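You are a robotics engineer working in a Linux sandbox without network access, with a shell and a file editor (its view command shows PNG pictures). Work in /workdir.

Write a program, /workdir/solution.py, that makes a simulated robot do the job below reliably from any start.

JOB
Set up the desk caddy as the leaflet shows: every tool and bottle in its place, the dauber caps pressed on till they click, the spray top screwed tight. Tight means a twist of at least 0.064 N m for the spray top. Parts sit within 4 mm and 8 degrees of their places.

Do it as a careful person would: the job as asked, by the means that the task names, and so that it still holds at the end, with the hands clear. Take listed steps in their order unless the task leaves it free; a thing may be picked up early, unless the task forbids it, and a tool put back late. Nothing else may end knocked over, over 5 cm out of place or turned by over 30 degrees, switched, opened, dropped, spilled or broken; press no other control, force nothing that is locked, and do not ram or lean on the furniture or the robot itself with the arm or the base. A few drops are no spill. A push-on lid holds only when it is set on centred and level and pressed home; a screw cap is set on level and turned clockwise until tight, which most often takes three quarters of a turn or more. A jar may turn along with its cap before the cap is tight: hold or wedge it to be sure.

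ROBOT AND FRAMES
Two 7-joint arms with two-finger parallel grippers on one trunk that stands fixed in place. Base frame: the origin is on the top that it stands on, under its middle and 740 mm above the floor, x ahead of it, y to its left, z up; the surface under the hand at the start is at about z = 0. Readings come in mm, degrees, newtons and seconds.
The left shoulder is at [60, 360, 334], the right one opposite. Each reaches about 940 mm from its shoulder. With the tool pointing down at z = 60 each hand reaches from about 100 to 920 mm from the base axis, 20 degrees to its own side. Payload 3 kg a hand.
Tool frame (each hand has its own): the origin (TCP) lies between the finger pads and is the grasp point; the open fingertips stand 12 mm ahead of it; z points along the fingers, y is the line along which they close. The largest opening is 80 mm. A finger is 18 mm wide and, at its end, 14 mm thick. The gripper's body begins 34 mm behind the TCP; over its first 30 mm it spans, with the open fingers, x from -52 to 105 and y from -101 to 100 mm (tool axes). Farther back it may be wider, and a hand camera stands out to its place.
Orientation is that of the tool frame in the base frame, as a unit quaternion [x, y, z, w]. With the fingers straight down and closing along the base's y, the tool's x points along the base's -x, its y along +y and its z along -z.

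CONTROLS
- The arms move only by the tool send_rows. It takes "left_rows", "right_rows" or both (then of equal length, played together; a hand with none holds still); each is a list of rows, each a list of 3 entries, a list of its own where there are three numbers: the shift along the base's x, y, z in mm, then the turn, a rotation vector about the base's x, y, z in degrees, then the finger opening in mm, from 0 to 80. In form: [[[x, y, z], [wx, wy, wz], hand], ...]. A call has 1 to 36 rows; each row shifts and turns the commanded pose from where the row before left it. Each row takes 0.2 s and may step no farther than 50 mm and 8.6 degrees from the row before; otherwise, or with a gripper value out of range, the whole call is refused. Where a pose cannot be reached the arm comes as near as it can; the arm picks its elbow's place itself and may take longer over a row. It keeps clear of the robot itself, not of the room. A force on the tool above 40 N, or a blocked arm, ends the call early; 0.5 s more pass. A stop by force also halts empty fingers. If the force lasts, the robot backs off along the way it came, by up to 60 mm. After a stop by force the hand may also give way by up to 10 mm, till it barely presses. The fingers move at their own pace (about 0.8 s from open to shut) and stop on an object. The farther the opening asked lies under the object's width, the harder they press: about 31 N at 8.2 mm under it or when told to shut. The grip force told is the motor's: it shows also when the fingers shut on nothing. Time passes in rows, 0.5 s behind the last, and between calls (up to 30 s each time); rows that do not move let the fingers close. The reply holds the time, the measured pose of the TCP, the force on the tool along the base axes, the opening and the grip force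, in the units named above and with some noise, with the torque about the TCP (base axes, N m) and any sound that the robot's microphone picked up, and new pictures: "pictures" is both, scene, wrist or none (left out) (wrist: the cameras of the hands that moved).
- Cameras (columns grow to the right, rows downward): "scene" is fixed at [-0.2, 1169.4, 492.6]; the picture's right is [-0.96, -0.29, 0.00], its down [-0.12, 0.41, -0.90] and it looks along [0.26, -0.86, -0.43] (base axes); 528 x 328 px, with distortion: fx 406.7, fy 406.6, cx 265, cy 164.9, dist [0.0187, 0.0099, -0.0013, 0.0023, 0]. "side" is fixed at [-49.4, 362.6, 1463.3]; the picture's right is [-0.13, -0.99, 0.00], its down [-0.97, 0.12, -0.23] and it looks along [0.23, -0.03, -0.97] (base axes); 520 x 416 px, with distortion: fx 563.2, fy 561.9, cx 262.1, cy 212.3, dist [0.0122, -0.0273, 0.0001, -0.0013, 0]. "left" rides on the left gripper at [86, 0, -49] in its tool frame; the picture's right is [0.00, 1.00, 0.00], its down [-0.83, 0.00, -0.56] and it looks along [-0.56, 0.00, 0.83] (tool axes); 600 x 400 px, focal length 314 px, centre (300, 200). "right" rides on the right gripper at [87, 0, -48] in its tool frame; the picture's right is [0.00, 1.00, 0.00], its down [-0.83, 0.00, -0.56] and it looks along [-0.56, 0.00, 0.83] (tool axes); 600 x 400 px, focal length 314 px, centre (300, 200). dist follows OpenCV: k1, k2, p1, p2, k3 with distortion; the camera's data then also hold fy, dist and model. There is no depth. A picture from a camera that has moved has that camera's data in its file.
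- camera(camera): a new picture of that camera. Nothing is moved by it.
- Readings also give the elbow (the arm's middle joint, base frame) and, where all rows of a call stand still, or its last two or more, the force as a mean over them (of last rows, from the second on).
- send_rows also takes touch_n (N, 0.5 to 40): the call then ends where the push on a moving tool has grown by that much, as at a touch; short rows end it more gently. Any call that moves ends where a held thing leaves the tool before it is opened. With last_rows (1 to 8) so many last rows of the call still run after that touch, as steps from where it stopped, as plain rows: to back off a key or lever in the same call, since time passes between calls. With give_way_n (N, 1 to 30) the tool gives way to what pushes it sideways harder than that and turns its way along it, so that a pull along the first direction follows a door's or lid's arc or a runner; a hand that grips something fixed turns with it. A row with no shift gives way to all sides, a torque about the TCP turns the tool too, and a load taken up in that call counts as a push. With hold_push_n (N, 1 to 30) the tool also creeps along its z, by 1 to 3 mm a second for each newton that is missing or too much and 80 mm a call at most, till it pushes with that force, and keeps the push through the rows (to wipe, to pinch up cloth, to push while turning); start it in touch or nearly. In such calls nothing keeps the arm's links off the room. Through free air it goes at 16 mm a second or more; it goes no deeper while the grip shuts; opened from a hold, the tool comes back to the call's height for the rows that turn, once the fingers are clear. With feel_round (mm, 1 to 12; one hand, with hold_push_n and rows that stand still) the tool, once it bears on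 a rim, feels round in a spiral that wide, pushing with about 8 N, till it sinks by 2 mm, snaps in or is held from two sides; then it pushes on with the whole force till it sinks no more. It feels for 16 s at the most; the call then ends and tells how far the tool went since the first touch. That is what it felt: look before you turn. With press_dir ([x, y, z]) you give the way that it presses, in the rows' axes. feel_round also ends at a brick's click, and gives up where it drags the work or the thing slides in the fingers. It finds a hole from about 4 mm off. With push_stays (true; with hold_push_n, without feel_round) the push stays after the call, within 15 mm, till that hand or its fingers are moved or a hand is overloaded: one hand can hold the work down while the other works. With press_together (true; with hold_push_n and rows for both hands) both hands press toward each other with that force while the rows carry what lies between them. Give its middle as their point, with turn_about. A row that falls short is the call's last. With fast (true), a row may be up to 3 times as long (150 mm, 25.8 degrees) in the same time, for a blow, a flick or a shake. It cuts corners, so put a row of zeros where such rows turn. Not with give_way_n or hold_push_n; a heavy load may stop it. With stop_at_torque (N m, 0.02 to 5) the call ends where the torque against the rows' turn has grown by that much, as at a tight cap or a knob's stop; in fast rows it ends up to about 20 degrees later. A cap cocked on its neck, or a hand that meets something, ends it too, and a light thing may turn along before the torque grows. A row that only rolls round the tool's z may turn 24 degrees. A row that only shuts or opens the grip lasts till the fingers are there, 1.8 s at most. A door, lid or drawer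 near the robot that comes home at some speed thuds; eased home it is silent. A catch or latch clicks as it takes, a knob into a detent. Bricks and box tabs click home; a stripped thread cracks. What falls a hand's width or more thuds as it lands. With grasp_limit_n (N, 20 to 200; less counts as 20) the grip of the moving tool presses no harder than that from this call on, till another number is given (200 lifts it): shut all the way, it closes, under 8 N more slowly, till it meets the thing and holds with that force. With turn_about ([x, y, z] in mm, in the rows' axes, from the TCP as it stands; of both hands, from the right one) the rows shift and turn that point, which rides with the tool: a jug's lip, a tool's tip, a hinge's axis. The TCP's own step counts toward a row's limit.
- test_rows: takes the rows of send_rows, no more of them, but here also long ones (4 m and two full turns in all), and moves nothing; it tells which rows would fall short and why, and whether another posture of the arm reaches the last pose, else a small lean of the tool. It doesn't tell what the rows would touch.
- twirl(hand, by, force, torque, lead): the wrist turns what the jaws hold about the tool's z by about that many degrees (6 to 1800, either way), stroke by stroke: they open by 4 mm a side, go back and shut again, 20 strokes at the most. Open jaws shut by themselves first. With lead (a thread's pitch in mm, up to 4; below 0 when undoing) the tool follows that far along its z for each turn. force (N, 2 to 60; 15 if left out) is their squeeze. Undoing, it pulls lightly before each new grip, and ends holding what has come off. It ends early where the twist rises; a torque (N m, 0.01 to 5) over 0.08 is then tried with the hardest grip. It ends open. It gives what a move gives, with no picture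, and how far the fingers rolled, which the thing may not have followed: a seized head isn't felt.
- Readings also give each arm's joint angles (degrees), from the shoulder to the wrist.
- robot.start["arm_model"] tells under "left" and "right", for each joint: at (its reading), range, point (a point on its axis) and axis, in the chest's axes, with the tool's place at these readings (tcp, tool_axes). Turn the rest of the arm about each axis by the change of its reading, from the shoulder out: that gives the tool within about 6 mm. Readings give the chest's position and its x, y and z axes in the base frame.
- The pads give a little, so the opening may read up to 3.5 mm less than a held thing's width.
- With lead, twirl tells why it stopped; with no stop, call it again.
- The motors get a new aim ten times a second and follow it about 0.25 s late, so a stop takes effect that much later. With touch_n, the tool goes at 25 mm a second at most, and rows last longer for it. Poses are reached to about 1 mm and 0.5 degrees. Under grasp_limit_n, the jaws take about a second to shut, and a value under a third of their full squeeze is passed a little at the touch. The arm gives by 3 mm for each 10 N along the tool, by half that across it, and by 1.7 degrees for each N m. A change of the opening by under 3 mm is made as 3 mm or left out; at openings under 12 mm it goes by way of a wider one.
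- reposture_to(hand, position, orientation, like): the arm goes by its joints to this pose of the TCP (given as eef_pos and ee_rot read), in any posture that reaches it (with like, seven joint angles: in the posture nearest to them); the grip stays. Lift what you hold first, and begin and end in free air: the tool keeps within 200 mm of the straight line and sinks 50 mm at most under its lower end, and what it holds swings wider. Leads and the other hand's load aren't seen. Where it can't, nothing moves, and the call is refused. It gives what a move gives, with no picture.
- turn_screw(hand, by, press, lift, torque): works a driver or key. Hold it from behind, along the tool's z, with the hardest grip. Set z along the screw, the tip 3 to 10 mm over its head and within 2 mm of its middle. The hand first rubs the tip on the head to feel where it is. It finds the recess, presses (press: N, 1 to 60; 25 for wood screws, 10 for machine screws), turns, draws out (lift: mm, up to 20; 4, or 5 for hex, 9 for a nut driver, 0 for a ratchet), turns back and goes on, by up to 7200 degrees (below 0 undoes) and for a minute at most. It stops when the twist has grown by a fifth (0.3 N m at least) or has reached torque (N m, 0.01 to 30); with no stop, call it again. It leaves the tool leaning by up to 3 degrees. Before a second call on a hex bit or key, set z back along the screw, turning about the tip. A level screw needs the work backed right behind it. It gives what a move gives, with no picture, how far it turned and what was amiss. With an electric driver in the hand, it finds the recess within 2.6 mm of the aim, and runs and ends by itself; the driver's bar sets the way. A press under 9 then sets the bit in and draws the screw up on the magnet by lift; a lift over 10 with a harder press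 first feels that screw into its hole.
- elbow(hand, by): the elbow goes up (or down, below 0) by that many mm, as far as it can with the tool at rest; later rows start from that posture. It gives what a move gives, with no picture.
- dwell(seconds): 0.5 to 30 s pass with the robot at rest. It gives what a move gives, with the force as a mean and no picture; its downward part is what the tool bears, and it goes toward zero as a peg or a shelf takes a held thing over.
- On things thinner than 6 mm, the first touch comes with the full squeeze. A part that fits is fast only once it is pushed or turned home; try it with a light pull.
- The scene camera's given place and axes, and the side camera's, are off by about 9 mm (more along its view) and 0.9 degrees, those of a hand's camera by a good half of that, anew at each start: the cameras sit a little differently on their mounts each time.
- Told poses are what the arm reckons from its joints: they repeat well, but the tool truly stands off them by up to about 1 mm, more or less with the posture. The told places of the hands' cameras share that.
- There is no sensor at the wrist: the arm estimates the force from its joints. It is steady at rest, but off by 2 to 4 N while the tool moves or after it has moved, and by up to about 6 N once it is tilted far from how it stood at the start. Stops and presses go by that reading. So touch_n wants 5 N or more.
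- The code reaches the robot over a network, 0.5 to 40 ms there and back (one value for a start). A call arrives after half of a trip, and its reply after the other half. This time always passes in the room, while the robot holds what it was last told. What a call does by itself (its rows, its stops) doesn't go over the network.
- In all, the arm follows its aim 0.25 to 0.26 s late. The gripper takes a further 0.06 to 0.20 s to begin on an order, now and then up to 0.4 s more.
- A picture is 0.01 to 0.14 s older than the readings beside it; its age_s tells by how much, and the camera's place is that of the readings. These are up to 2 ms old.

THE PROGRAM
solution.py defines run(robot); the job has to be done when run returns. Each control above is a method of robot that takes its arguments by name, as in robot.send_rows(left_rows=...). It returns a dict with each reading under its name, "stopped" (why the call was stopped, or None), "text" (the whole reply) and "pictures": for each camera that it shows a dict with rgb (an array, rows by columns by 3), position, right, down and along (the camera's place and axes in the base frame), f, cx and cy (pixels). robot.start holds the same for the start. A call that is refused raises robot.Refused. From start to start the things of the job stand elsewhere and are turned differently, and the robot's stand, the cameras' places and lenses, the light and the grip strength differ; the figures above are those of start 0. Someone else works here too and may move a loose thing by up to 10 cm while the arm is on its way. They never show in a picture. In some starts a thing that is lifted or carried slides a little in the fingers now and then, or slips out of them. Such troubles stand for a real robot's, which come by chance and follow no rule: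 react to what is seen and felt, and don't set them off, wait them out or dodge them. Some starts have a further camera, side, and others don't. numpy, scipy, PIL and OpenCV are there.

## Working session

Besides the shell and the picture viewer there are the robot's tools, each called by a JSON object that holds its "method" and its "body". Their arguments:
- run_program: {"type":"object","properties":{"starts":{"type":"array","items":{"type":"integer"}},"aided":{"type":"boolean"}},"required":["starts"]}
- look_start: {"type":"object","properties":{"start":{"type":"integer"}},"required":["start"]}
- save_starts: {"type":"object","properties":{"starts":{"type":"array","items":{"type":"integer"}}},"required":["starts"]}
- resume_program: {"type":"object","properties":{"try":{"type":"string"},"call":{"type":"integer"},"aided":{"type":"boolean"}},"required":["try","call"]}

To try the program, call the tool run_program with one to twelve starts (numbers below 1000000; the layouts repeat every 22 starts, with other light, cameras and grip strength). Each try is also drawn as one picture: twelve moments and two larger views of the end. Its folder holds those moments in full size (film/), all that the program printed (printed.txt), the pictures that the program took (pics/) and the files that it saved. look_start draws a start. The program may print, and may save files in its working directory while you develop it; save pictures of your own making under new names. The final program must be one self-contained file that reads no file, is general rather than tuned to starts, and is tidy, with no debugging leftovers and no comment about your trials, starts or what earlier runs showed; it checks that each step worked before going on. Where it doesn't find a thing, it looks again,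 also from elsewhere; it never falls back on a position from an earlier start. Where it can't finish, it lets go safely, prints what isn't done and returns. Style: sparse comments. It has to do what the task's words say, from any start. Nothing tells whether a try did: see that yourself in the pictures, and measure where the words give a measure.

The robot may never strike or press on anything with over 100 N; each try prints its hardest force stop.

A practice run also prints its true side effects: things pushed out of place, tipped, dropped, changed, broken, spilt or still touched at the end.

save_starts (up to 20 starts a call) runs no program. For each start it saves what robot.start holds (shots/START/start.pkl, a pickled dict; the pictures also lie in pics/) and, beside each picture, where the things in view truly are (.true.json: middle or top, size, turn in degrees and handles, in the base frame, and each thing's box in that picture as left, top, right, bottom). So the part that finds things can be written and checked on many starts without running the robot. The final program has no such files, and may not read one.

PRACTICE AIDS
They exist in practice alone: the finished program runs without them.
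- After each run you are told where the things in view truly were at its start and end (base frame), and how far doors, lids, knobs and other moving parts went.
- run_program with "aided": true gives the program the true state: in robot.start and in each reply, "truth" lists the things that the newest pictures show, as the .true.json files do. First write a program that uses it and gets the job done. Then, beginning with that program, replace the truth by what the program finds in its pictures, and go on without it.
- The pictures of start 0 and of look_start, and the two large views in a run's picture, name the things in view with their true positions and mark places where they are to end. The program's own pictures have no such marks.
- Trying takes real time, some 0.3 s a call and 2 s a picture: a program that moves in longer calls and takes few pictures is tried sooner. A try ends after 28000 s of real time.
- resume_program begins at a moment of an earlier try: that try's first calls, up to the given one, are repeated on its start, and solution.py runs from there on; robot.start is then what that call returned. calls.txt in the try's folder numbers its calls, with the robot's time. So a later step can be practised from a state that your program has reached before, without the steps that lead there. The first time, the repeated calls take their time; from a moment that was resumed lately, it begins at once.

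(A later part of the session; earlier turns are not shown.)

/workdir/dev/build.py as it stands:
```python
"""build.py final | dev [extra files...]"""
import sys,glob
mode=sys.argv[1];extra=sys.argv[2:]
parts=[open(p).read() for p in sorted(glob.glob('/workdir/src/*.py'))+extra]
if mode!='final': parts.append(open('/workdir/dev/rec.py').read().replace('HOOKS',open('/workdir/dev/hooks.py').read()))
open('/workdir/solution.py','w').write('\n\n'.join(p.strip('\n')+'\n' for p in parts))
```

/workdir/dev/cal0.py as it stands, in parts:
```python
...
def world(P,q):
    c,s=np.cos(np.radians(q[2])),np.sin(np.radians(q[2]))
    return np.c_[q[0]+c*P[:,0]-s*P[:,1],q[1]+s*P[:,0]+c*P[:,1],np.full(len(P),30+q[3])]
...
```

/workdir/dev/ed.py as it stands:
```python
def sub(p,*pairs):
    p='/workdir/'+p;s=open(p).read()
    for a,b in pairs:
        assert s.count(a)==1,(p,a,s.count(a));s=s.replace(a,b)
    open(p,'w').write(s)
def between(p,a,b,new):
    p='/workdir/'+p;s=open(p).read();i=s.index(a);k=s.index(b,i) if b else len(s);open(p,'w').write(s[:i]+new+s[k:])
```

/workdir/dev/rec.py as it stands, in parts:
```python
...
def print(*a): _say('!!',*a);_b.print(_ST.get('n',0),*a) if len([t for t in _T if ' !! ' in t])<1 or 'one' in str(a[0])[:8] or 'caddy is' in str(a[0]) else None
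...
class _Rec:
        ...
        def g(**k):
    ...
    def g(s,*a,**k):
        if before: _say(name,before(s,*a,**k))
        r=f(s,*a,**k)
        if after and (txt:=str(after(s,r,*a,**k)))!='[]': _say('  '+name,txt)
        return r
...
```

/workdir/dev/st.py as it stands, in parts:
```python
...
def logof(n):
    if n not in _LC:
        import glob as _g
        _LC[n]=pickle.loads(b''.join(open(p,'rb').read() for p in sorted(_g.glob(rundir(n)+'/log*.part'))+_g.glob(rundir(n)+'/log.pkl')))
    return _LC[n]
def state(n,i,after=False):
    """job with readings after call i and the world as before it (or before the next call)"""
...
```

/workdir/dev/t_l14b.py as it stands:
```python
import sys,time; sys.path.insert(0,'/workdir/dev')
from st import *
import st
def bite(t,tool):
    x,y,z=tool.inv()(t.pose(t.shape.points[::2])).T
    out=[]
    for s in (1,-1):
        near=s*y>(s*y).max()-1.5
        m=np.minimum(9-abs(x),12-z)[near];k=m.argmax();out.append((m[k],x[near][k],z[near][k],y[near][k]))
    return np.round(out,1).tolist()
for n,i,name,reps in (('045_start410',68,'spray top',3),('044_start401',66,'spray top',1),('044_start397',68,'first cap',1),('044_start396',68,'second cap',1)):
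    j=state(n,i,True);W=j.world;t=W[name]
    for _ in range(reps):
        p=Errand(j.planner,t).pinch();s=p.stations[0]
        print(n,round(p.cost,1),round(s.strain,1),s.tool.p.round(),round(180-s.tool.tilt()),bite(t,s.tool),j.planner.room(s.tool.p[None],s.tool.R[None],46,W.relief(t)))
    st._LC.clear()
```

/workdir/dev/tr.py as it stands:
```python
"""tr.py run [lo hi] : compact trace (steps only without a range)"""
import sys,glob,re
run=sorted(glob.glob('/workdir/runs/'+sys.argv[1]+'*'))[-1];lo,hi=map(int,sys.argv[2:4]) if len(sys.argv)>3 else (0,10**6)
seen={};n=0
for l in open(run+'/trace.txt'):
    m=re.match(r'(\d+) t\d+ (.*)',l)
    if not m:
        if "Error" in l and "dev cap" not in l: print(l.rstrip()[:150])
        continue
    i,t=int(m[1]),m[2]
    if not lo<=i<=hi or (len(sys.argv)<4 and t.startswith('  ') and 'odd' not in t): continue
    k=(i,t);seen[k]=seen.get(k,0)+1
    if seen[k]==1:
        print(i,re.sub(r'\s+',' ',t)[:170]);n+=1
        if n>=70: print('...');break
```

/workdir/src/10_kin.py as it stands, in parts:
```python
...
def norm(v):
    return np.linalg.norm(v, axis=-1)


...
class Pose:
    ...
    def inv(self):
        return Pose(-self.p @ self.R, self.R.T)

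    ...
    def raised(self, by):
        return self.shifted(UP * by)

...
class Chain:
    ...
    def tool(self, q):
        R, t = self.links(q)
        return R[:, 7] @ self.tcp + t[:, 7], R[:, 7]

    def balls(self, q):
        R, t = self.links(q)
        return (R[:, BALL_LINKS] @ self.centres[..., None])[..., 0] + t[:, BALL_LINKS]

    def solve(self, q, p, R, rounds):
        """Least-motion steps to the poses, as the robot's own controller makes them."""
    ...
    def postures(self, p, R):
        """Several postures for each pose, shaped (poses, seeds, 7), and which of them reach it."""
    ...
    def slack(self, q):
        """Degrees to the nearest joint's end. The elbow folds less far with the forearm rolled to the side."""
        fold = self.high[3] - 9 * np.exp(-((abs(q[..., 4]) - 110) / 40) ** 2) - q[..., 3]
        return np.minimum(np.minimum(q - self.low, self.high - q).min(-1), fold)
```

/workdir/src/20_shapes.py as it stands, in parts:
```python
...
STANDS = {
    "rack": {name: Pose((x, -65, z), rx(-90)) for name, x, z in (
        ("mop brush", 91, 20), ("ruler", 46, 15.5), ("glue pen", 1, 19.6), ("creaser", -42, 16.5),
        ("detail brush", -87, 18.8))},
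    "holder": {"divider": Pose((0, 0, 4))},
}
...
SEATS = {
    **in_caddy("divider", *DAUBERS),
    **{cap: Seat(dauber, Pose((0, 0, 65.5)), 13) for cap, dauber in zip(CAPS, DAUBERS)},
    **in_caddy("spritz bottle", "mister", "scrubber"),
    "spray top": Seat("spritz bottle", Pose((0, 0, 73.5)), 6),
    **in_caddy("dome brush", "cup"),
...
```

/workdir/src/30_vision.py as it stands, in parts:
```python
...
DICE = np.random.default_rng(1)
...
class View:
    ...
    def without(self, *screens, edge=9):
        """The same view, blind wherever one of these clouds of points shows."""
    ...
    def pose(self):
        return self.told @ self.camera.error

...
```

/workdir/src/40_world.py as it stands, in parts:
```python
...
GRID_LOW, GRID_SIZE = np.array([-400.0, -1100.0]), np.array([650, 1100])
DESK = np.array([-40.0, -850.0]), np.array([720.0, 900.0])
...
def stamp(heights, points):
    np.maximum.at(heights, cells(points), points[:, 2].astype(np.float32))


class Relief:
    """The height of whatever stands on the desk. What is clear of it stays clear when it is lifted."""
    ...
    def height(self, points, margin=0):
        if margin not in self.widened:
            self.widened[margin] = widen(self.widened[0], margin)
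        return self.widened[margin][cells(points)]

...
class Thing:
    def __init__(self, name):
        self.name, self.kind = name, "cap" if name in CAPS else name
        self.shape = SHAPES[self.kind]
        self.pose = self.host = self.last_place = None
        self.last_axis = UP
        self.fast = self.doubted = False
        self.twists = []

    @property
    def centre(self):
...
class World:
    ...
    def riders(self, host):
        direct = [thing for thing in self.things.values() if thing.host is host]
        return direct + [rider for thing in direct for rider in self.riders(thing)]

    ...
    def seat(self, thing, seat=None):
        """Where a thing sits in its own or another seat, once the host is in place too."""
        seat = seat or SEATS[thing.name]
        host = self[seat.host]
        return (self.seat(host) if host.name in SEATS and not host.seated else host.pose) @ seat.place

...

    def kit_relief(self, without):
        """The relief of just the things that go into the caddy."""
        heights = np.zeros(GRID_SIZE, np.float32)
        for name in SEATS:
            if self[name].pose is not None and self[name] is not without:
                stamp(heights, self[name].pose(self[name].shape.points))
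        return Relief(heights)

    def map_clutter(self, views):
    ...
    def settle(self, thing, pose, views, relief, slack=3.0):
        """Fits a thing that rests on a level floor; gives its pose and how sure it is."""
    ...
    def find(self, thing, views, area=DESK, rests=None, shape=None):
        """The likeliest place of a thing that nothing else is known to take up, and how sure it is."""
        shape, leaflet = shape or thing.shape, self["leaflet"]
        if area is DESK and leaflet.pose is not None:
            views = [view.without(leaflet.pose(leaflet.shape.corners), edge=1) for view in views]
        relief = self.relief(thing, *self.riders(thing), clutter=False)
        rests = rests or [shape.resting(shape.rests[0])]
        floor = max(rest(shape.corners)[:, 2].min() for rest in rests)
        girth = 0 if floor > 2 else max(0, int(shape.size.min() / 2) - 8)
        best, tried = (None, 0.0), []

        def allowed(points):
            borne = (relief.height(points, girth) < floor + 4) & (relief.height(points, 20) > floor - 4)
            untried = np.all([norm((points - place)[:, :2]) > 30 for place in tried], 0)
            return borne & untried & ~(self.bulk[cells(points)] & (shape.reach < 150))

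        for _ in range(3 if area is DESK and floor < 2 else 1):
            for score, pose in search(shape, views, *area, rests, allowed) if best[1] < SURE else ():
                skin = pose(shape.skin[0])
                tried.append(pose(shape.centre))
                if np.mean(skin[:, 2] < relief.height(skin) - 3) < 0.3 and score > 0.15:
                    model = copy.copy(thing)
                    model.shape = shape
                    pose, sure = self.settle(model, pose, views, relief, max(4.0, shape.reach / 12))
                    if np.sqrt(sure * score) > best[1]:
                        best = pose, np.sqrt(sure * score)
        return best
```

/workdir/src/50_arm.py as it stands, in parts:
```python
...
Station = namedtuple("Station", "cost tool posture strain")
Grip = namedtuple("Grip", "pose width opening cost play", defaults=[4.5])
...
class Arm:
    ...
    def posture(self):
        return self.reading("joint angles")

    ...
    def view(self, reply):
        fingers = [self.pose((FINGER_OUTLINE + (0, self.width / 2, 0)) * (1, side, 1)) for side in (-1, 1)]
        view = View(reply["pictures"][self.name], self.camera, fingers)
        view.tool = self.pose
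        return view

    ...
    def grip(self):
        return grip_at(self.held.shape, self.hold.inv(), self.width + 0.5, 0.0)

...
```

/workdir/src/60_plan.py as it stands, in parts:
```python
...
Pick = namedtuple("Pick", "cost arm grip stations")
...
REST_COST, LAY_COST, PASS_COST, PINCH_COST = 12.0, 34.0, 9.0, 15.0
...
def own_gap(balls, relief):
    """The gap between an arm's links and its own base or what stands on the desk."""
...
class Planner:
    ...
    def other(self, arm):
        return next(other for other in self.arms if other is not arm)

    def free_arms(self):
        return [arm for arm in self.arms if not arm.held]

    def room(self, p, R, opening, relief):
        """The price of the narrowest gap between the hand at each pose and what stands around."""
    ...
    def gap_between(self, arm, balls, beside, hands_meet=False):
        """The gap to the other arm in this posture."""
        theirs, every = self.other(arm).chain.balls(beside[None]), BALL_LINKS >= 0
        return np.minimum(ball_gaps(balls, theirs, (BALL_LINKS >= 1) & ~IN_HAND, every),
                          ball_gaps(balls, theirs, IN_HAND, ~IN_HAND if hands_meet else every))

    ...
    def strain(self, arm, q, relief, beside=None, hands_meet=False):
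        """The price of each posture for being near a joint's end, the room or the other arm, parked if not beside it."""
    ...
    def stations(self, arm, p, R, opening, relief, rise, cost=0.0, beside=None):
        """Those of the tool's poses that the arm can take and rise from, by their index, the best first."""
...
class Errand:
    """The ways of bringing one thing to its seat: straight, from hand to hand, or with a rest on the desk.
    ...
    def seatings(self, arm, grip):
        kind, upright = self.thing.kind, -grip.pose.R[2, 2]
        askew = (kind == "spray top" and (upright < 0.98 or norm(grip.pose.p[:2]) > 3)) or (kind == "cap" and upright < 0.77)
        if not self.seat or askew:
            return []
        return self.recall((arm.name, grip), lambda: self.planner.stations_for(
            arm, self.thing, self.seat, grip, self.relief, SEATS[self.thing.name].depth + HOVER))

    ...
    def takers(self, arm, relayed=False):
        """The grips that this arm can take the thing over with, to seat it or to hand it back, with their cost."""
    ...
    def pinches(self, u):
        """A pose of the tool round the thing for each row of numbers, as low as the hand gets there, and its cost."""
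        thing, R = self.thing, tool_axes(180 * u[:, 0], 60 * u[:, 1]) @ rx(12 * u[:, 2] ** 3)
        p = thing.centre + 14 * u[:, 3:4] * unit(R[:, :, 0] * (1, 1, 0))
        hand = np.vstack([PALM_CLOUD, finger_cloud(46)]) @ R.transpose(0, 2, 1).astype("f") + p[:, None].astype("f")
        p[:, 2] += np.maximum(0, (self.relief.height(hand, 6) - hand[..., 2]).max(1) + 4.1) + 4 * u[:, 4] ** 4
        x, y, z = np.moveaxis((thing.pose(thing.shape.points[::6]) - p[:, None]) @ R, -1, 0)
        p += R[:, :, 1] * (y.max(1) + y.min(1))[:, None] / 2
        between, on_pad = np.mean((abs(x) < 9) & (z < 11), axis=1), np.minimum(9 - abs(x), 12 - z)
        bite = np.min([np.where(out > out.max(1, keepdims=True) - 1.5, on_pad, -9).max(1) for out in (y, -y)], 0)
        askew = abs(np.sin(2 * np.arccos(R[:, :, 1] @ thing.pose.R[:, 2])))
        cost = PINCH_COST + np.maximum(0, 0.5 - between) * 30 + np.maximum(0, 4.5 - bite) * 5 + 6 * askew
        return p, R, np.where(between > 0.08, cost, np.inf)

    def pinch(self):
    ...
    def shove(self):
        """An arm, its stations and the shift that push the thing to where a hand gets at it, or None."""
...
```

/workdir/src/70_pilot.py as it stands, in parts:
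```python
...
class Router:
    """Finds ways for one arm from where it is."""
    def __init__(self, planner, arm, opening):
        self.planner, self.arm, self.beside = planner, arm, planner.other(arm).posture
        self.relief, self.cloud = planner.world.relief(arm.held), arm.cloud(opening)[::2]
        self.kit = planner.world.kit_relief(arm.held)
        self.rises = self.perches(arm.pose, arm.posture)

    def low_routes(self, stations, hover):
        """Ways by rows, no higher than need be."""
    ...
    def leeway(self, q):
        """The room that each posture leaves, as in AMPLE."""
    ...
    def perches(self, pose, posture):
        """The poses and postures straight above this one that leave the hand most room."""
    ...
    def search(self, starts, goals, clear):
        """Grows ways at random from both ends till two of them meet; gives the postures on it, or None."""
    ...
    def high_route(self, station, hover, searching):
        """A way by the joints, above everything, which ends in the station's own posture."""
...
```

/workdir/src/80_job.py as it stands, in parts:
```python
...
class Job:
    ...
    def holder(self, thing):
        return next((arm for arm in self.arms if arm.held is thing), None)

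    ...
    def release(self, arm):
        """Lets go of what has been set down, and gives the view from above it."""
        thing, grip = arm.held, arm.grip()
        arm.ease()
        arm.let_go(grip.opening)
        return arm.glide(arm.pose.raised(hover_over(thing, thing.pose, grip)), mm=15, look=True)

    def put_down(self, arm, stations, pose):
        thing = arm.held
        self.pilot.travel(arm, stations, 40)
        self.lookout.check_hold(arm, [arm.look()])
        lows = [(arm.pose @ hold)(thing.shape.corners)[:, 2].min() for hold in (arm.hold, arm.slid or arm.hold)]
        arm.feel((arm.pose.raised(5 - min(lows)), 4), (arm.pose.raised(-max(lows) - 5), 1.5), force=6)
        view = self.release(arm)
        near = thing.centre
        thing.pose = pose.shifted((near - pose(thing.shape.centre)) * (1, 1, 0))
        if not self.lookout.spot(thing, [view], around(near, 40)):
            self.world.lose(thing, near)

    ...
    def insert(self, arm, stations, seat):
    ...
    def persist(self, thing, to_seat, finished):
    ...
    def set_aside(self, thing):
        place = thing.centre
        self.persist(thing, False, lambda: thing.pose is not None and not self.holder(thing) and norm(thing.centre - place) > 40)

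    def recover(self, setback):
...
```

```bash
cd /workdir && export OMP_NUM_THREADS=1 && python - <<'E'
import sys; sys.path.insert(0,'dev')
from ed import *
sub('src/60_plan.py',("""        askew = abs(np.sin(2 * np.arccos(R[:, :, 1] @ thing.pose.R[:, 2])))
        cost = PINCH_COST + np.maximum(0, 0.5 - between) * 30 + np.maximum(0, 4.5 - bite) * 5 + 6 * askew
        return p, R, np.where(between > 0.08, cost, np.inf)
""","""        endwise = abs(R[:, :, 1] @ thing.pose.R[:, 2])
        cost = np.maximum(0, 0.5 - between) * 30 + np.maximum(0, 4.5 - bite) * (2 + 3 * endwise)
        return p, R, np.where(between > 0.08, PINCH_COST + cost + 6 * abs(np.sin(2 * np.arccos(endwise))), np.inf)
"""))
sub('src/40_world.py',
('''    def kit_relief(self, without):
        """The relief of just the things that go into the caddy."""
        heights = np.zeros(GRID_SIZE, np.float32)
        for name in SEATS:
            if self[name].pose is not None and self[name] is not without:
                stamp(heights, self[name].pose(self[name].shape.points))
        return Relief(heights)
''','''    def known(self, names, without):
        return [self[name] for name in names if self[name].pose is not None and self[name] is not without]

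    def relief_of(self, names, without):
        heights = np.zeros(GRID_SIZE, np.float32)
        for thing in self.known(names, without):
            stamp(heights, thing.pose(thing.shape.points))
        return Relief(heights)

    def lookalikes(self, thing):
        """Clouds of points round all that is known and may be mistaken for this thing."""
        clouds = [other.pose(other.shape.corners[::2]) for other in self.known(SEATS, thing)
                  if not other.doubted and other not in self.riders(thing)]
        for leaflet in self.known(["leaflet"], thing):
            corners = leaflet.pose(leaflet.shape.corners)
            feet = corners * (1, 1, 0)
            clouds.append(np.vstack([corners, feet, feet + (25, 0, 0)]))
        return clouds
'''),
('''        shape, leaflet = shape or thing.shape, self["leaflet"]
        if area is DESK and leaflet.pose is not None:
            views = [view.without(leaflet.pose(leaflet.shape.corners), edge=1) for view in views]
        relief = self.relief(thing, *self.riders(thing), clutter=False)
''','''        shape, lookalikes = shape or thing.shape, self.lookalikes(thing)
        masked = [view.without(*lookalikes, edge=1) for view in views]
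        relief = self.relief(thing, *self.riders(thing), clutter=False)
        bearers = self.relief_of(("caddy", *STANDS, *STANDS["rack"]), thing)
'''),
('''(relief.height(points, 20) > floor - 4)''','''(bearers.height(points, 20) > floor - 4)'''),
('''search(shape, views, *area, rests, allowed)''','''search(shape, masked, *area, rests, allowed)'''),
('''self.settle(model, pose, views, relief, max(4.0''','''self.settle(model, pose, masked, relief, max(4.0'''),
)
sub('src/70_pilot.py',("planner.world.kit_relief(arm.held)","planner.world.relief_of(SEATS, arm.held)"))
E
grep -n kit_relief src/*.py dev/hooks.py dev/rec.py; python dev/build.py dev; python dev/t_l14b.py; cat dev/t_stock2.py | head -40; ls dev/t_f*.py; head -30 dev/t_f5.py
```

```text
045_start410 43.7 8.9 [200. 339.  19.] 17 [[4.5, -4.5, 7.4, 17.1], [8.0, -0.4, 4.0, -17.1]] [8.]
045_start410 45.4 7.1 [201. 340.  19.] 17 [[3.5, -5.5, 8.5, 17.0], [4.7, 0.5, 7.3, -17.1]] [8.]
045_start410 45.6 6.6 [203. 339.  18.] 17 [[3.8, -3.7, 8.2, 17.2], [5.4, -3.0, 6.6, -17.2]] [8.]
044_start401 52.4 1.5 [438. -14.  21.] 8 [[-0.2, 7.9, 12.2, 13.2], [-0.5, -9.5, 4.2, -12.6]] [8.]
044_start397 34.6 6.8 [191. 308.  26.] 19 [[3.4, -0.8, 8.6, 14.7], [3.6, -0.5, 8.4, -14.6]] [3.]
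044_start396 31.0 6.6 [165. 453.  18.] 20 [[5.6, -3.4, 4.4, 14.9], [5.8, -3.2, 4.3, -14.8]] [3.]
"""replays take_stock on the logged pictures"""
import sys; sys.path.insert(0,'/workdir/dev')
from st import *
import st
def stock(n):
    L=logof(n);r=st._R();r.start=L[0];j=Job(r);rd=j.arms[0].readings;idx=picidx(n);pos=[0]
    def nxt():
        i=idx[pos[0]];pos[0]+=1
        for x in L[:i+1]: rd.update({k:v for k,v in x.items() if k!='pictures'})
        a=next(a for a in j.arms if a.name in L[i]['pictures']);p=L[i]['pictures'][a.name]
        return a,a.view({'pictures':{a.name:{**p,'rgb':cv2.imdecode(p['rgb'],1)}}})
    def survey(scatter=0):
        out=[]
        while idx[pos[0]]<38:
            a,v=nxt();out.append(v.without(*j.lookout.backdrop(a),edge=1))
        j.views=out
        return out
    j.lookout.survey=survey;j.lookout.look_at=lambda *a,**k:nxt()[1]
    for a in j.arms: a.glide=a.swing=lambda *a,**k:True
    j.notes=[];W=j.world;f=W.find;s=W.settle
    def find(t,*a,**k):
        r=f(t,*a,**k);j.notes.append((t.name,r[1]));return r
    W.find=find
    j.lookout.take_stock();T={}
    for x in L[:idx[pos[0]-1]]: T.update(truth_poses(x))
    return j,T
if __name__=='__main__':
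  for run in sorted(sum((glob.glob('/workdir/runs/'+a+'*') for a in sys.argv[1:]),[])):
    n=run.split('/')[-1];t0=time.time()
    try: j,T=stock(n)
    except FileNotFoundError: continue
    W=j.world;out=[]
    for name,t in W.things.items():
        if t.pose is None: out.append(name+':NONE')
        elif name in T:
            d=norm(t.centre-T[name](t.shape.centre));a=abs(twist(t.pose.R@T[name].R.T))*(t.shape.order==1)
            if d>5 or a>5: out.append(f'{name}:{d:.0f}mm {a:.0f}deg')
    print(n[-3:],'L%d'%(int(n.split('start')[1])%22),'%.0fs'%(time.time()-t0),'leaf %.0f'%twist(W['leaflet'].pose.R),' '.join(f'{a[:5]}{b:.2f}' for a,b in j.notes if b<.45),'|',*out,flush=True);st._LC.clear()
dev/t_f.py
dev/t_f2.py
dev/t_f3.py
dev/t_f4.py
dev/t_f5.py
dev/t_fing.py
dev/t_flat.py
import sys; sys.path.insert(0,'/workdir/dev')
from st import *
ims=[]
for s in sys.argv[1:]:
  S=pickle.load(open('/workdir/shots/%s/start.pkl'%s,'rb'))
  for cam in ('side','scene'):
    if cam not in S['pictures']: continue
    v=View(S['pictures'][cam],Camera());sc=1.5
    im=cv2.resize(np.ascontiguousarray(v.rgb[...,::-1]),None,fx=sc,fy=sc,interpolation=cv2.INTER_CUBIC)
    for h in HANDS:
        ch=Chain(S['arm_model'][h],np.array(S['chest position']));q=np.array(S[h+'_joint angles'])
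        if h=='left': ch.centres[:26,1]=2*ch.shoulder[1]-ch.centres[:26,1]
        B=ch.balls(q[None])[0]
        for k in range(4,26):
            uv,d=v.project(B[k]);cv2.circle(im,tuple(((uv+.5)*sc).astype(int).tolist()),int(BALL_RADII[k]*v.f/d*sc),[(0,0,255),(0,200,0),(255,0,0)][BALL_LINKS[k]%3],1)
    ims.append(cv2.copyMakeBorder(im,0,624-im.shape[0],0,792-im.shape[1],0))
  for h in HANDS: print(h,np.round(S['arm_model'][h]['range']).tolist(),Chain(S['arm_model'][h],np.array(S['chest position'])).axis.tolist())
mosaic(ims,'/workdir/view/a.png',2,1,['']*len(ims))
```

```bash
cd /workdir && export OMP_NUM_THREADS=1 && python - <<'E'
import sys; sys.path.insert(0,'dev')
from ed import *
between('src/60_plan.py',"        best, numbers = Pick(np.inf, None, None, []), {}","    def shove(self):",'''        best, leads = Pick(np.inf, None, None, []), {}
        for spread in np.geomspace(0.5, 0.02, 36) if self.thing.shape.height < 40 else ():
            u = DICE.uniform(-1, 1, (800, 5))
            for k, (_, middle) in enumerate(sorted(leads.values(), key=lambda lead: lead[0])[:4]):
                u[k::5] = np.clip(middle + spread * u[k::5], -1, 1)
            p, R, cost = self.pinches(u)
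            cost[cost > best.cost + 20 * spread] = np.inf
            for arm in self.planner.free_arms():
                for k, station in self.planner.stations(arm, p, R, 46, self.relief, 30, cost).items():
                    sector = arm, round(4 * u[k, 0])
                    if station.cost < leads.get(sector, (np.inf,))[0]:
                        leads[sector] = station.cost, u[k]
                    if station.cost < best.cost:
                        best = Pick(station.cost, arm, Grip(self.thing.pose.inv() @ station.tool, 25, 46, 0.0, 14), [station])
            if best.cost < PINCH_COST + 3:
                break
        return best

''')
E
grep -n -A3 "def shove(self):" src/60_plan.py | head; python dev/build.py dev; sed -i "s/'spray top',3),('044_start401',66,'spray top',1)/'spray top',2),('044_start401',66,'spray top',3)/" dev/t_l14b.py; time python dev/t_l14b.py
```

```text
420:    def shove(self):
421-        """An arm, its stations and the shift that push the thing to where a hand gets at it, or None."""
422-        thing, free, options = self.thing, self.freedom(), []
423-        points = thing.pose(thing.shape.points[::10])
045_start410 45.3 7.8 [202. 339.  18.] 17 [[4.1, -4.8, 7.9, 17.8], [6.3, -2.7, 5.5, -17.4]] [8.]
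045_start410 45.1 7.8 [202. 339.  18.] 17 [[4.2, -4.7, 7.8, 17.8], [6.2, -2.8, 5.4, -17.5]] [8.]
044_start401 41.9 1.2 [442. -24.  24.] 3 [[1.9, 5.8, 10.1, 11.8], [7.0, -0.7, 5.0, -11.8]] [8.]
044_start401 45.5 1.1 [441. -22.  25.] 1 [[0.9, 3.2, 11.1, 11.8], [5.9, -3.1, 5.9, -11.9]] [8.]
044_start401 40.1 0.8 [445. -24.  31.] 18 [[2.0, 7.0, 9.8, 10.0], [2.2, 6.8, 9.7, -9.9]] [8.]
044_start397 34.4 6.6 [192. 308.  26.] 18 [[3.3, -2.4, 8.7, 14.8], [3.2, -2.6, 8.8, -14.9]] [3.]
044_start396 29.1 3.7 [162. 451.  22.] 51 [[3.6, -3.9, 8.4, 15.6], [5.7, -3.0, 6.3, -15.8]] [3.]
real	1m29.146s
user	1m27.316s
sys	0m1.808s
```

```bash
cd /workdir && export OMP_NUM_THREADS=1 && python - <<'E'
import sys; sys.path.insert(0,'dev')
from ed import *
sub('src/80_job.py',('''        place = thing.centre
        self.persist(thing, False, lambda: thing.pose is not None and not self.holder(thing) and norm(thing.centre - place) > 40)
''','''        before = thing.rests
        self.persist(thing, False, lambda: thing.rests > before)
'''),('''        view = self.release(arm)
        near = thing.centre
''','''        view, near = self.release(arm), thing.centre
        thing.rests += 1
'''))
sub('src/40_world.py',("        self.twists = []\n\n    @property","        self.twists, self.rests = [], 0\n\n    @property"))
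E
python dev/build.py dev; python dev/tr.py 045_start437 783 965 | grep -vE 'check_hold|feel| fit|sight' | cut -c1-150 | head -48; cat dev/t_route.py | head -40
```

```text
783 take creaser left s60 b-90 y90 c23.0 at [320.9 786.1 16.5] y171.6 t90
785  travel left [312. 726. 45.] c0.2 q[-90, 23, 28, 144, -35, 18, -129]
790  hold [0. 0. 0.] [0. 0. 0.] like 0.91 own w 17.3 
790 hand_over creaser left s60 b-90 y90 -> s106 b-30 y-180
792  travel left [404. 151. 242.] c0.0 q[-106, -16, 108, 142, 71, 103, -66]
798  travel right [474. -38. 277.] c0.0 q[14, 19, 8, 109, 43, 93, 27]
801  hold [-3.2 0.8 -2.1] [-0.1 -0.5 0.3] like 0.97 wit2 w 17.3 
809 hand_over creaser right s105 b-30 y-180 -> s60 b-90 y0
814  travel left [204. 754. 380.] c0.0 q[-69, -24, -1, 137, 0, 68, 0]
816  travel right [413. -51. 328.] c0.0 q[17, -16, 6, 149, 84, 63, -62]
821  travel left [464. 172. 272.] c0.0 q[5, 22, -3, 116, 51, 113, -92]
824  hold [ 1.2 -0.7 -0.8] [-0. -0.2 0. ] like 0.92 wit2 w 5.0 
832 hand_over creaser left s60 b-90 y0 -> s106 b-30 y-180
838  travel right [ 204. -755. 380.] c0.0 q[-68, -24, -1, 136, -1, 68, 1]
840  travel left [470. 226. 236.] c0.0 q[0, 6, -6, 139, 64, 86, -106]
842  travel right [520. 2. 286.] c0.0 q[18, 15, 4, 116, 65, 75, -84]
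845  hold [ 0.3 -1.1 0.6] [ 0. -0.1 -0.2] like 0.85 wit2 w 5.0 
853 hand_over creaser right s106 b-30 y-180 -> s60 b-90 y0
858  travel left [204. 755. 379.] c0.0 q[-68, -24, -2, 137, -1, 68, 1]
860  travel right [443. -58. 335.] c0.0 q[20, -18, 10, 145, 64, 45, -102]
865  travel left [455. 156. 240.] c0.0 q[-2, 0, 5, 148, 82, 76, -147]
868  hold [-0. -0.6 0.3] [-0. -0.1 0.3] like 0.92 wit2 w 5.0 
876 hand_over creaser left s60 b-90 y0 -> s106 b-30 y-180
882  travel right [ 204. -754. 380.] c0.0 q[-68, -24, -1, 137, -1, 67, 1]
884  travel left [499. 181. 240.] c0.0 q[-2, 0, 5, 144, 82, 67, -142]
890  travel right [515. -44. 308.] c0.0 q[3, -1, 20, 131, 70, 54, -118]
893  hold [-0.2 -0.7 -0.4] [ 0. 0. -0.1] like 0.57 wit2 w 5.0 
901 insert creaser right s107 b-30 y-180 c7.5
907  travel left [-304. 570. 380.] c0.0 q[-142, -24, -7, 136, -3, 68, 3]
907 !! creaser: the right hand finds no way there
907 hand_over creaser right s107 b-30 y-180 -> s42 b-90 y0
912  travel left [204. 755. 380.] c0.0 q[-69, -24, -1, 137, 0, 68, 0]
914  travel right [522. -52. 310.] c0.0 q[2, 4, 18, 124, 60, 66, -110]
919  travel left [464. 173. 225.] c0.0 q[-2, -4, 8, 152, 88, 65, -136]
922  hold [ 1. -0.2 0. ] [-0.1 -0.2 -0.1] like 0.94 wit2 w 5.0 
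930 hand_over creaser left s42 b-90 y0 -> s100 b30 y0
936  travel right [ 203. -754. 379.] c0.0 q[-67, -24, -3, 136, -1, 68, 1]
938  travel left [455. 134. 304.] c0.0 q[0, -3, 9, 134, 56, 82, -106]
944  travel right [ 420. -104. 336.] c0.0 q[64, -32, -42, 155, 70, 41, 85]
947  hold [ 0. 0. -0.] [ 0. -0. 0.] like 0.96 wit2 w 5.0 
955 insert creaser right s100 b30 y0 c9.7
961  travel left [-304. 570. 380.] c0.0 q[-142, -25, -7, 136, -3, 68, 3]
961 !! creaser: the right hand finds no way there
961 !! creaser: there is nowhere to put it
961 abandon creaser
964 seek creaser
import sys,time; sys.path.insert(0,'/workdir/dev')
from st import *
np.set_printoptions(suppress=True,precision=0,linewidth=200)
def case(n,i,name,hand):
    j=state(n,i,True);P=j.planner;W=j.world;a=j.arms[HANDS.index(hand)]
    if name=='park': return j,a,[a.berth],0,None
    t=W[name];E=Errand(P,t,W.seat(t))
    if a.held: S=E.seatings(a,a.grip());hover=SEATS[name].depth+HOVER;op=None
    else:
        P.free_arms=lambda:[a];k=E.pick();S=k.stations;hover=hover_over(t,t.pose,k.grip);op=k.grip.opening
    return j,a,S,hover,op
if __name__=='__main__':
  for c in sys.argv[1:]:
    n,i,name,hand=c.split(':');j,a,S,hover,op=case(n,int(i),name,hand);R=Router(j.planner,a,op)
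    print(c,a.pose.p,a.posture,len(S),'rises',[int(t.p[2]) for t,_ in R.rises],R.leeway(R.rises[0][1][None]))
    for s in S[:2]:
        out=[]
        for k in range(4):
            t0=time.time();r=R.high_route(s,hover,True);out.append('%s/%.1fs'%(r and '%d:%.0f'%(len(r.swings),apart(np.diff([a.posture]+[q for _,q in r.swings],axis=0),0).sum()),time.time()-t0))
        print('  %.1f'%s.cost,s.posture,'direct %.0f'%apart(s.posture,a.posture),*out)
```

```bash
cd /workdir && cat src/50_arm.py
```

```text
# ---------------------------------------------------------------- arms

# Boxes in the tool's frame; a finger's y counts outward from its pad.
FINGER = np.array([((-9, 0, -4), (9, 14.5, 12)), ((-10, 0, -12), (10, 18, -4)), ((-10, 0, -20), (10, 22, -12)),
                   ((-11, 2, -34), (11, 27, -20))], float)
PALM = np.array([((-21, -102, -50), (21, 102, -34)), ((-26, -102, -75), (26, 102, -50)),
                 ((-32, -102, -105), (32, 102, -75)), ((-52, -18, -86), (-20, 18, -42)),
                 ((82, -16, -54), (99, 16, -46)), ((72, -16, -64), (106, 16, -54)), ((72, -16, -88), (111, 16, -64)),
                 ((20, -8, -100), (75, 8, -60))], float)
FINGER_OUTLINE = np.array([(side * x, y, z) for side in (-1, 1) for x, y, z in (
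    (9, 0, 12), (9, 14, 12), (9, 0, -6), (11, 20, -6), (12, 4, -30), (15, 60, -34))], float)
ROUND = unit(np.array([way for way in product((-1.0, 0, 1), repeat=3) if any(way)]))
EYE = Pose((86, 0, -49), ry(-34.2))

Station = namedtuple("Station", "cost tool posture strain")
Grip = namedtuple("Grip", "pose width opening cost play", defaults=[4.5])


class Setback(Exception):
    """A step that didn't go as planned."""


class Impasse(Setback):
    """A step that won't go better if it is tried again."""


class NoWay(Setback):
    """A move that the arm can't make."""


class Bump(Setback):
    """The hand or its load met something at this place."""

    def __init__(self, arm):
        super().__init__(f"the {arm.name} hand met something")
        self.place = arm.pose.p


class Dropped(Setback):
    def __init__(self, arm):
        super().__init__(f"it slipped out of the {arm.name} hand")
        self.arm = arm


def finger_boxes(opening):
    one = FINGER + (0, opening / 2, 0)
    return np.vstack([one, np.sort(one * (1, -1, 1), axis=1)])


def within(boxes, points, margin):
    points = points[..., None, :]
    return ((points > boxes[:, 0] - margin) & (points < boxes[:, 1] + margin)).all(-1).any(-1)


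def box_cloud(boxes, step):
    clouds = []
    for low, high in boxes:
        axes = [np.linspace(a, b, int(np.ceil((b - a) / step)) + 1) for a, b in zip(low, high)]
        grid = np.stack(np.meshgrid(*axes), -1).reshape(-1, 3)
        clouds.append(grid[((grid == low) | (grid == high)).any(1)])
    cloud = np.vstack(clouds)
    return cloud[~within(boxes, cloud, -0.5)].astype(np.float32)


@cache
def finger_cloud(opening):
    return box_cloud(finger_boxes(opening), 9)


PALM_CLOUD = box_cloud(PALM, 14)


def grip_at(shape, pose, width, cost):
    """A grip whose opening also lets the fingers rise past a round thing's head."""
    body = shape.parts[0]
    head = 0 if shape.order else 2 * body.half[body.z > pose.p[2]].max(initial=0)
    return Grip(pose, width, min(80, 2 * round(max(width + 10, head + 5, 16) / 2)), cost)


def backed(tool, by):
    return tool.shifted(-by * tool.R[:, 2])


class Arm:
    def __init__(self, name, robot, readings):
        self.name, self.robot, self.readings = name, robot, readings
        self.chain = Chain(robot.start["arm_model"][name], np.array(robot.start["chest position"]))
        self.camera, self.opening = Camera(), 80.0
        self.held = self.hold = self.taken = self.slid = None
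        self.heard, self.trail, self.refused, self.balks = "", [], [], 0
        self.side = np.sign(self.chain.shoulder[1])
        self.berth, self.far_berth = (self.station_towards(bearing * self.side) for bearing in (70, 150))

    def station_towards(self, bearing):
        tool = Pose(self.chain.shoulder * (1, 1, 0) + rz(bearing) @ (420, 0, 380), tool_axes(bearing))
        return Station(0.0, tool, self.chain.postures(tool.p[None], tool.R[None])[0][0, 0], 0.0)

    def reading(self, name):
        return np.array(self.readings[f"{self.name}_{name}"], float)

    @property
    def pose(self):
        return Pose(self.reading("eef_pos"), Rotation.from_quat(self.reading("ee_rot")).as_matrix())

    @property
    def posture(self):
        return self.reading("joint angles")

    @property
    def width(self):
        return float(self.reading("width"))

    def at(self, station):
        return norm(self.pose.p - station.tool.p) < 30

    @property
    def parked(self):
        return self.at(self.berth) or self.at(self.far_berth)

    def load(self):
        """Points over what it holds, and over where that may have slid to, in the tool's frame."""
        holds = (self.hold, self.slid or self.hold) if self.held else ()
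        return np.vstack([np.zeros((0, 3)), *(hold(self.held.shape.points[::25]) for hold in holds)])

    def cloud(self, opening=None):
        """Points over the hand and its load, with the fingers as they are and at this opening."""
        widths = {round(self.width), round(self.width if opening is None else opening)}
        return np.vstack([PALM_CLOUD, *map(finger_cloud, widths), self.load()]).astype(np.float32)

    def screens(self):
        """The corners of each box that the hand is made of."""
        boxes = np.vstack([PALM, finger_boxes(self.width)])
        return [self.pose(list(product(*box.T))) for box in boxes]

    def link_screens(self):
        """Points round each ball of the arm's links."""
        balls = self.chain.balls(self.posture[None])[0]
        return [ball + 0.85 * radius * ROUND for ball, radius in zip(balls, LINK_BALLS[:, 4])]

    def sees(self, point):
        x, y, z = (self.pose @ EYE).inv()(point)
        return abs(x) < 0.55 * z and abs(y) < 0.85 * z

    def call(self, control, **arguments):
        reply = getattr(self.robot, control)(**arguments)
        self.readings.update(reply)
        self.heard += str(reply.get("heard", ""))
        if self.held:
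            self.held.pose = self.pose @ self.hold
        return reply

    def rows(self, start, pose, mm, degrees=8.0):
        n = steps_between(start, pose, mm, degrees)
        return [[((pose.p - start.p) / n).tolist(), (rotvec(pose.R @ start.R.T) / n).tolist(), self.opening]] * n

    def still(self, count):
        return [[[0, 0, 0], [0, 0, 0], self.opening]] * count

    def send(self, rows, pictures=None, **options):
        for first in range(0, len(rows), 36):
            wanted = {"pictures": pictures} if pictures and first + 36 >= len(rows) else {}
            reply = self.call("send_rows", **{f"{self.name}_rows": rows[first:first + 36]}, **wanted, **options)
            if reply["stopped"]:
                break
        self.mind_load(reply)
        return reply

    def mind_load(self, reply):
        if self.held and "left the tool" in (reply["stopped"] or ""):
            raise Dropped(self)

    def can_glide(self, *path):
        rows = [row for a, b in zip([self.pose, *path], path) for row in self.rows(a, b, 900, 90)]
        return "fall short" not in self.robot.test_rows(**{f"{self.name}_rows": rows})["text"]

    def glide(self, *path, mm=40.0, opening=None, look=False):
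        """Moves through free air, with a new opening after the first leg; gives the camera's view there if asked."""
        rows = []
        for a, b in zip([self.pose, *path], path):
            rows += self.rows(a, b, mm)
            self.trail.append((a, None))
            self.opening = self.opening if opening is None else opening
        reply = self.send(rows + self.still(2 * look), "wrist" if look else None)
        if reply["stopped"]:
            raise Bump(self)
        if path and norm(self.pose.p - path[-1].p) > 8:
            raise NoWay(f"the {self.name} hand falls short")
        return self.view(reply) if look else None

    def retrace(self):
        """Goes back along its trail."""
        for by_rows, stops in groupby(self.trail[::-1], lambda stop: stop[1] is None):
            if by_rows:
                self.glide(*(tool for tool, _ in stops))
            elif not all(self.swing(*stop, piecemeal=True) for stop in stops):
                raise NoWay(f"the {self.name} hand can't go back")

    def look(self):
        return self.glide(look=True)

    def view(self, reply):
        fingers = [self.pose((FINGER_OUTLINE + (0, self.width / 2, 0)) * (1, side, 1)) for side in (-1, 1)]
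        view = View(reply["pictures"][self.name], self.camera, fingers)
        view.tool = self.pose
        return view

    def feel(self, *legs, force=8.0):
        """Goes to each (pose, mm a row) till it touches something; tells whether it did."""
        starts = [self.pose, *(pose for pose, _ in legs)]
        rows = [row for start, (pose, mm) in zip(starts, legs) for row in self.rows(start, pose, mm, 2)]
        return bool(self.send(rows + self.still(1), touch_n=force)["stopped"])

    @property
    def push(self):
        return self.reading("contact_force")[2]

    def bear(self, force, turn=0.0, **options):
        """Turns about the vertical, and sinks or rises by what brings its push nearer to this force."""
        sink = np.clip(0.08 * (force - self.push), -2, 1.5)
        if self.send([[[0, 0, -sink / 2], [0, 0, turn / 2], self.opening]] * 2, **options)["stopped"]:
            raise Bump(self)

    def set_fingers(self, opening):
        self.opening = float(np.clip(opening, 0, 80))
        self.send(self.still(1))

    def grasp(self, thing, hold, grip):
        """Shuts the fingers on a thing that should be at this pose in the tool's frame."""
        self.set_fingers(0)
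        if abs(self.width + 0.5 - grip.width) > grip.play:
            raise Setback(f"the {self.name} hand shut to {self.width:.0f} mm, not {grip.width:.0f}")
        level = rz(heading(self.pose.R[:, 1]) - 90)
        self.held, self.hold, self.taken = thing, hold, (hold, Pose(R=self.pose.R.T @ level))
        self.heard, self.slid, self.balks, thing.host = "", None, 0, None

    def grip(self):
        return grip_at(self.held.shape, self.hold.inv(), self.width + 0.5, 0.0)

    def ease(self):
        """Takes the push off the tool."""
        for _ in range(3):
            if self.push > 5:
                self.send([[[0, 0, 0.22 * (self.push - 2)], [0, 0, 0], self.opening]] * 2)

    def let_go(self, opening):
        self.held = None
        self.set_fingers(opening)

    def reposture(self, tool, posture):
        """The reply, or None if the robot finds no way."""
        with suppress(self.robot.Refused):
            return self.call("reposture_to", hand=self.name, position=tool.p.tolist(), like=posture.tolist(),
                             orientation=Rotation.from_matrix(tool.R).as_quat().tolist())

    def swing(self, tool, posture, piecemeal=False):
        """Goes by the joints, or in pieces if the robot won't do it in one; tells whether it got there."""
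        start = self.pose, self.posture
        reply = self.reposture(tool, posture)
        if not reply:
            return piecemeal and self.swing_in_pieces(tool, posture)
        self.trail.append(start)
        self.mind_load(reply)
        if reply["stopped"]:
            bump = Bump(self)
            self.reposture(*start)
            raise bump
        return True

    def swing_in_pieces(self, tool, posture):
        q = np.linspace(self.posture, posture, 2 + int(apart(self.posture, posture) // 150))[1:]
        for stop, way in zip([*map(Pose, *self.chain.tool(q))][:-1] + [tool], q):
            if not self.swing(stop, way):
                if not self.can_glide(stop):
                    self.refused.append(way)
                    return False
                self.glide(stop)
        return True
```

```bash
cd /workdir && export OMP_NUM_THREADS=1 && cat > dev/t_cr.py <<'E'
import sys,time; sys.path.insert(0,'/workdir/dev')
from st import *
np.set_printoptions(suppress=True,precision=0,linewidth=200)
n='045_start437'
for i in (907,961):
    j=state(n,i);P=j.planner;W=j.world;t=W['creaser'];a=j.holder(t);E=Errand(P,t,W.seat(t))
    S=E.seatings(a,a.grip());print(i,a.name,a.pose.p,a.posture,'seat',W.seat(t).p,[(round(s.cost,1),round(s.strain,1),s.tool.p,s.tool.R[:,2].round(2).tolist(),s.posture) for s in S])
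    R=Router(P,a,None);hover=48
    print(' rises',[int(t.p[2]) for t,_ in R.rises],R.leeway(R.rises[0][1][None]),'low',len(R.low_routes(S,hover)))
    for s in S[:1]:
        above=s.tool.raised(hover);q=a.chain.solve(s.posture[None],above.p[None],above.R[None],5)[0][0]
        sk=R.perches(above,q);print(' sinks',[(int(t.p[2]),R.leeway(q[None])[0]) for t,q in sk])
        for k in range(3):
            r=R.high_route(s,hover,True);print('  ',r and len(r.swings))
    L=logof(n);print([ (x.get('call'),str(x.get('text'))[:100]) for x in L[i:i+1]])
for arm in j.arms:
    print(arm.name,[(round(c,1),g.pose.p[[0,1,2]].round().tolist(),g.pose.R[:,2].round(1).tolist()) for c,g in E.takers(arm)[:6]])
E
python dev/t_cr.py; grep -n "test_rows" runs/045_start437/calls.txt | head -3; sed -n '900,912p' runs/045_start437/calls.txt | cut -c1-200
```

```text
907 right [512.  13. 266.] [   8.    7.   23.  128.   74.   46. -119.] seat [290. 492.   6.] []
 rises [416, 366, 316, 266] [[ 6. 20. 50. 24.]] low 0
[(('send_rows', {'left_rows': [[[-0.7306695894642985, -0.3000000000000682, -24.69999999999999], [-0.02966262429991613, -0.11070242097311422, -0.09287046265550714], 26.0]]}), 'clock: 1521.6\nleft_eef_pos: [-304.2, 570.3, 380.1]\nleft_ee_rot: [0.966, -0.258, -0.001, 0.001]\nleft_')]
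961 right [420. -40. 307.] [ 76. -21. -45. 150.  86.  39.  75.] seat [290. 492.   6.] []
 rises [407, 357, 307] [[ 6. 20. 50. 24.]] low 0
[(('send_rows', {'left_rows': [[[0.06933041053565603, -0.6000000000000227, -24.899999999999977], [-0.11067379582986452, 0.029654954215899143, 0.017827347376333992], 26.0]]}), 'clock: 1598.1\nleft_eef_pos: [-303.6, 569.8, 380.4]\nleft_ee_rot: [0.966, -0.259, 0.0, -0.001]\nleft_co')]
left [(np.float64(7.4), [0.0, 0.0, 100.0], [0.0, 0.3, -1.0]), (np.float64(7.7), [0.0, 0.0, 106.0], [0.0, 0.3, -1.0]), (np.float64(8.4), [-0.0, -1.0, 104.0], [0.0, 0.3, -1.0]), (np.float64(8.5), [0.0, 0.0, 100.0], [0.0, 0.1, -1.0]), (np.float64(8.7), [-0.0, -1.0, 110.0], [0.0, 0.3, -1.0]), (np.float64(9.0), [0.0, 0.0, 106.0], [0.0, 0.1, -1.0])]
right []
39:39 69.9 s test_rows
43:43 81.0 s test_rows
49:49 88.5 s test_rows
900 1513.2 s test_rows
901 1513.9 s send_rows
902 1517.4 s reposture_to
903 1520.9 s reposture_to
904 1520.9 s test_rows
905 1521.6 s send_rows
906 1530.9 s test_rows
907 1531.6 s send_rows
908 1534.3 s reposture_to
909 1534.3 s test_rows
910 1535.0 s send_rows
911 1535.2 s test_rows
912 1538.9 s send_rows
```

```bash
cd /workdir && export OMP_NUM_THREADS=1 && cat > dev/t_cr.py <<'E'
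import sys,time; sys.path.insert(0,'/workdir/dev')
from st import *
np.set_printoptions(suppress=True,precision=1,linewidth=200)
n='045_start437'
j=state(n,900,True);P=j.planner;W=j.world;t=W['creaser'];a=j.holder(t);E=Errand(P,t,W.seat(t))
print({k:(None if v.pose is None else v.pose.p.round().tolist(), v.host and v.host.name) for k,v in W.things.items() if k in('scrubber','mop brush','cup','caddy','creaser','ruler','dome brush')})
g=a.grip();print(a.name,g.pose.p,g.pose.R[:,2],g.opening,len(E.seatings(a,g)))
seat=W.seat(t);tool=seat@g.pose;print(tool.p,tool.R[:,2],P.room(tool.p[None],tool.R[None],g.opening,E.relief),norm(tool.p-150*tool.R[:,2]-a.chain.shoulder))
q,ok=a.chain.postures(tool.p[None],tool.R[None]);print(q[ok],ok)
if ok.any():
    q=q[ok];b=a.chain.balls(q);o=P.other(a)
    print(P.strain(a,q,E.relief),own_gap(b,E.relief),a.chain.slack(q),P.gap_between(a,b,o.berth.posture),P.gap_between(a,b,o.far_berth.posture))
for arm in j.arms:
    print(arm.name,[(round(c,1),g.pose.p.round().tolist(),g.pose.R[:,2].round(1).tolist()) for c,g in E.takers(arm)[:6]])
E
python dev/t_cr.py; grep -E "^(895|896|897|898|899|900|901) " runs/045_start437/trace.txt | cut -c1-160 | uniq | head
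```

```text
{'caddy': ([318.0, 442.0, -0.0], None), 'scrubber': ([710.0, 320.0, 23.0], None), 'dome brush': ([265.0, 546.0, 6.0], 'caddy'), 'cup': ([346.0, 537.0, 6.0], 'caddy'), 'mop brush': ([360.0, 530.0, 12.0], 'cup'), 'creaser': ([504.0, 94.0, 138.0], None), 'ruler': ([234.0, 800.0, 16.0], 'rack')}
right [ -0.2   0.  106.6] [-0.5  0.  -0.9] 16 0
[289.9 492.5 112.6] [-0.   0.5 -0.9] [1.] 817.9893302472611
[[ 70.5  73.9   7.7  41.7   7.1  37.  -28.4]
 [ 54.1  85.2  56.3  38.1 -53.7  44.4 -11.3]
 [ 87.7  79.9 -38.7  37.4  61.2  46.3 -41.6]
 [ 60.8  77.5  31.2  40.9 -23.4  38.4 -18.3]
 [ 79.6  75.  -13.9  40.   33.6  40.1 -36.4]
 [ 51.9  91.   72.5  36.7 -71.7  49.1  -9.3]
 [ 94.8  92.8 -80.2  36.4 103.9  58.5 -42.9]] [[ True  True  True False False  True  True  True  True]]
[16.8  5.5  inf  inf  inf  6.3  inf] [  60.    47.  -161.8  -16.1 -167.    29.1 -160.5] [13.7 10.1  9.4 12.9 12.   8.   6.2] [-29.7  -0.4 -57.5 -11.8 -47.9   3.2 -55.1] [19.3 53.2 -3.6 39.   4.7 57.5 -5.6]
left [(np.float64(7.4), [0.0, 0.0, 100.0], [0.0, 0.3, -1.0]), (np.float64(7.7), [0.0, 0.0, 106.0], [0.0, 0.3, -1.0]), (np.float64(8.4), [-0.0, -1.0, 104.0], [0.0, 0.3, -1.0]), (np.float64(8.5), [0.0, 0.0, 100.0], [0.0, 0.1, -1.0]), (np.float64(8.7), [-0.0, -1.0, 110.0], [0.0, 0.3, -1.0]), (np.float64(9.0), [0.0, 0.0, 106.0], [0.0, 0.1, -1.0])]
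right []
897 t1509   feel False left [ 0.8 -0.   0.7] F[-0. -0.  2.]
901 t1513 insert creaser right s107 b-30 y-180 c7.5
```

```bash
cd /workdir && export OMP_NUM_THREADS=1 && cat >> dev/t_cr.py <<'E'
q,ok=a.chain.postures(tool.p[None],tool.R[None]);q=q[ok]
hi,ok=a.chain.solve(q,np.tile(tool.raised(48).p,(len(q),1)),np.tile(tool.R,(len(q),1,1)),5);print(ok,P.strain(a,hi,E.relief),a.chain.slack(hi),a.chain.low,a.chain.high)
k=1;s=Station(7.5,tool,q[k],5.5)
j=state(n,907);P=j.planner;a=j.arms[1];R=Router(P,a,None)
above=tool.raised(48);qq=a.chain.solve(s.posture[None],above.p[None],above.R[None],5)[0][0]
print('sinks',[(int(t.p[2]),R.leeway(q[None])[0]) for t,q in R.perches(above,qq)],'low',len(R.low_routes([s],48)))
for k in range(3):
    r=R.high_route(s,48,True);print('  ',r and len(r.swings))
L=logof(n)
for i in range(904,909): print(i,L[i]['call'][0],str(L[i].get('text'))[:300].replace('\n',' ') if L[i]['call'][0]=='test_rows' else '')
E
python dev/t_cr.py | tail -12
```

```text
left [(np.float64(7.4), [0.0, 0.0, 100.0], [0.0, 0.3, -1.0]), (np.float64(7.7), [0.0, 0.0, 106.0], [0.0, 0.3, -1.0]), (np.float64(8.4), [-0.0, -1.0, 104.0], [0.0, 0.3, -1.0]), (np.float64(8.5), [0.0, 0.0, 100.0], [0.0, 0.1, -1.0]), (np.float64(8.7), [-0.0, -1.0, 110.0], [0.0, 0.3, -1.0]), (np.float64(9.0), [0.0, 0.0, 106.0], [0.0, 0.1, -1.0])]
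right []
[ True  True  True  True  True  True  True] [ inf  inf  inf 21.9  inf  inf  inf] [17.9 14.6 14.  17.2 16.4 12.5 10.3] [-164.  -99. -164.   28. -164.  -33. -209.] [164.  99. 164. 174. 164. 179. 119.]
sinks [(160, array([  6. , -33. ,  31.8,  14. ]))] low 0
   6
   4
   7
904 reposture_to 
905 reposture_to 
906 test_rows every row is in reach
907 send_rows 
908 test_rows every row is in reach
```

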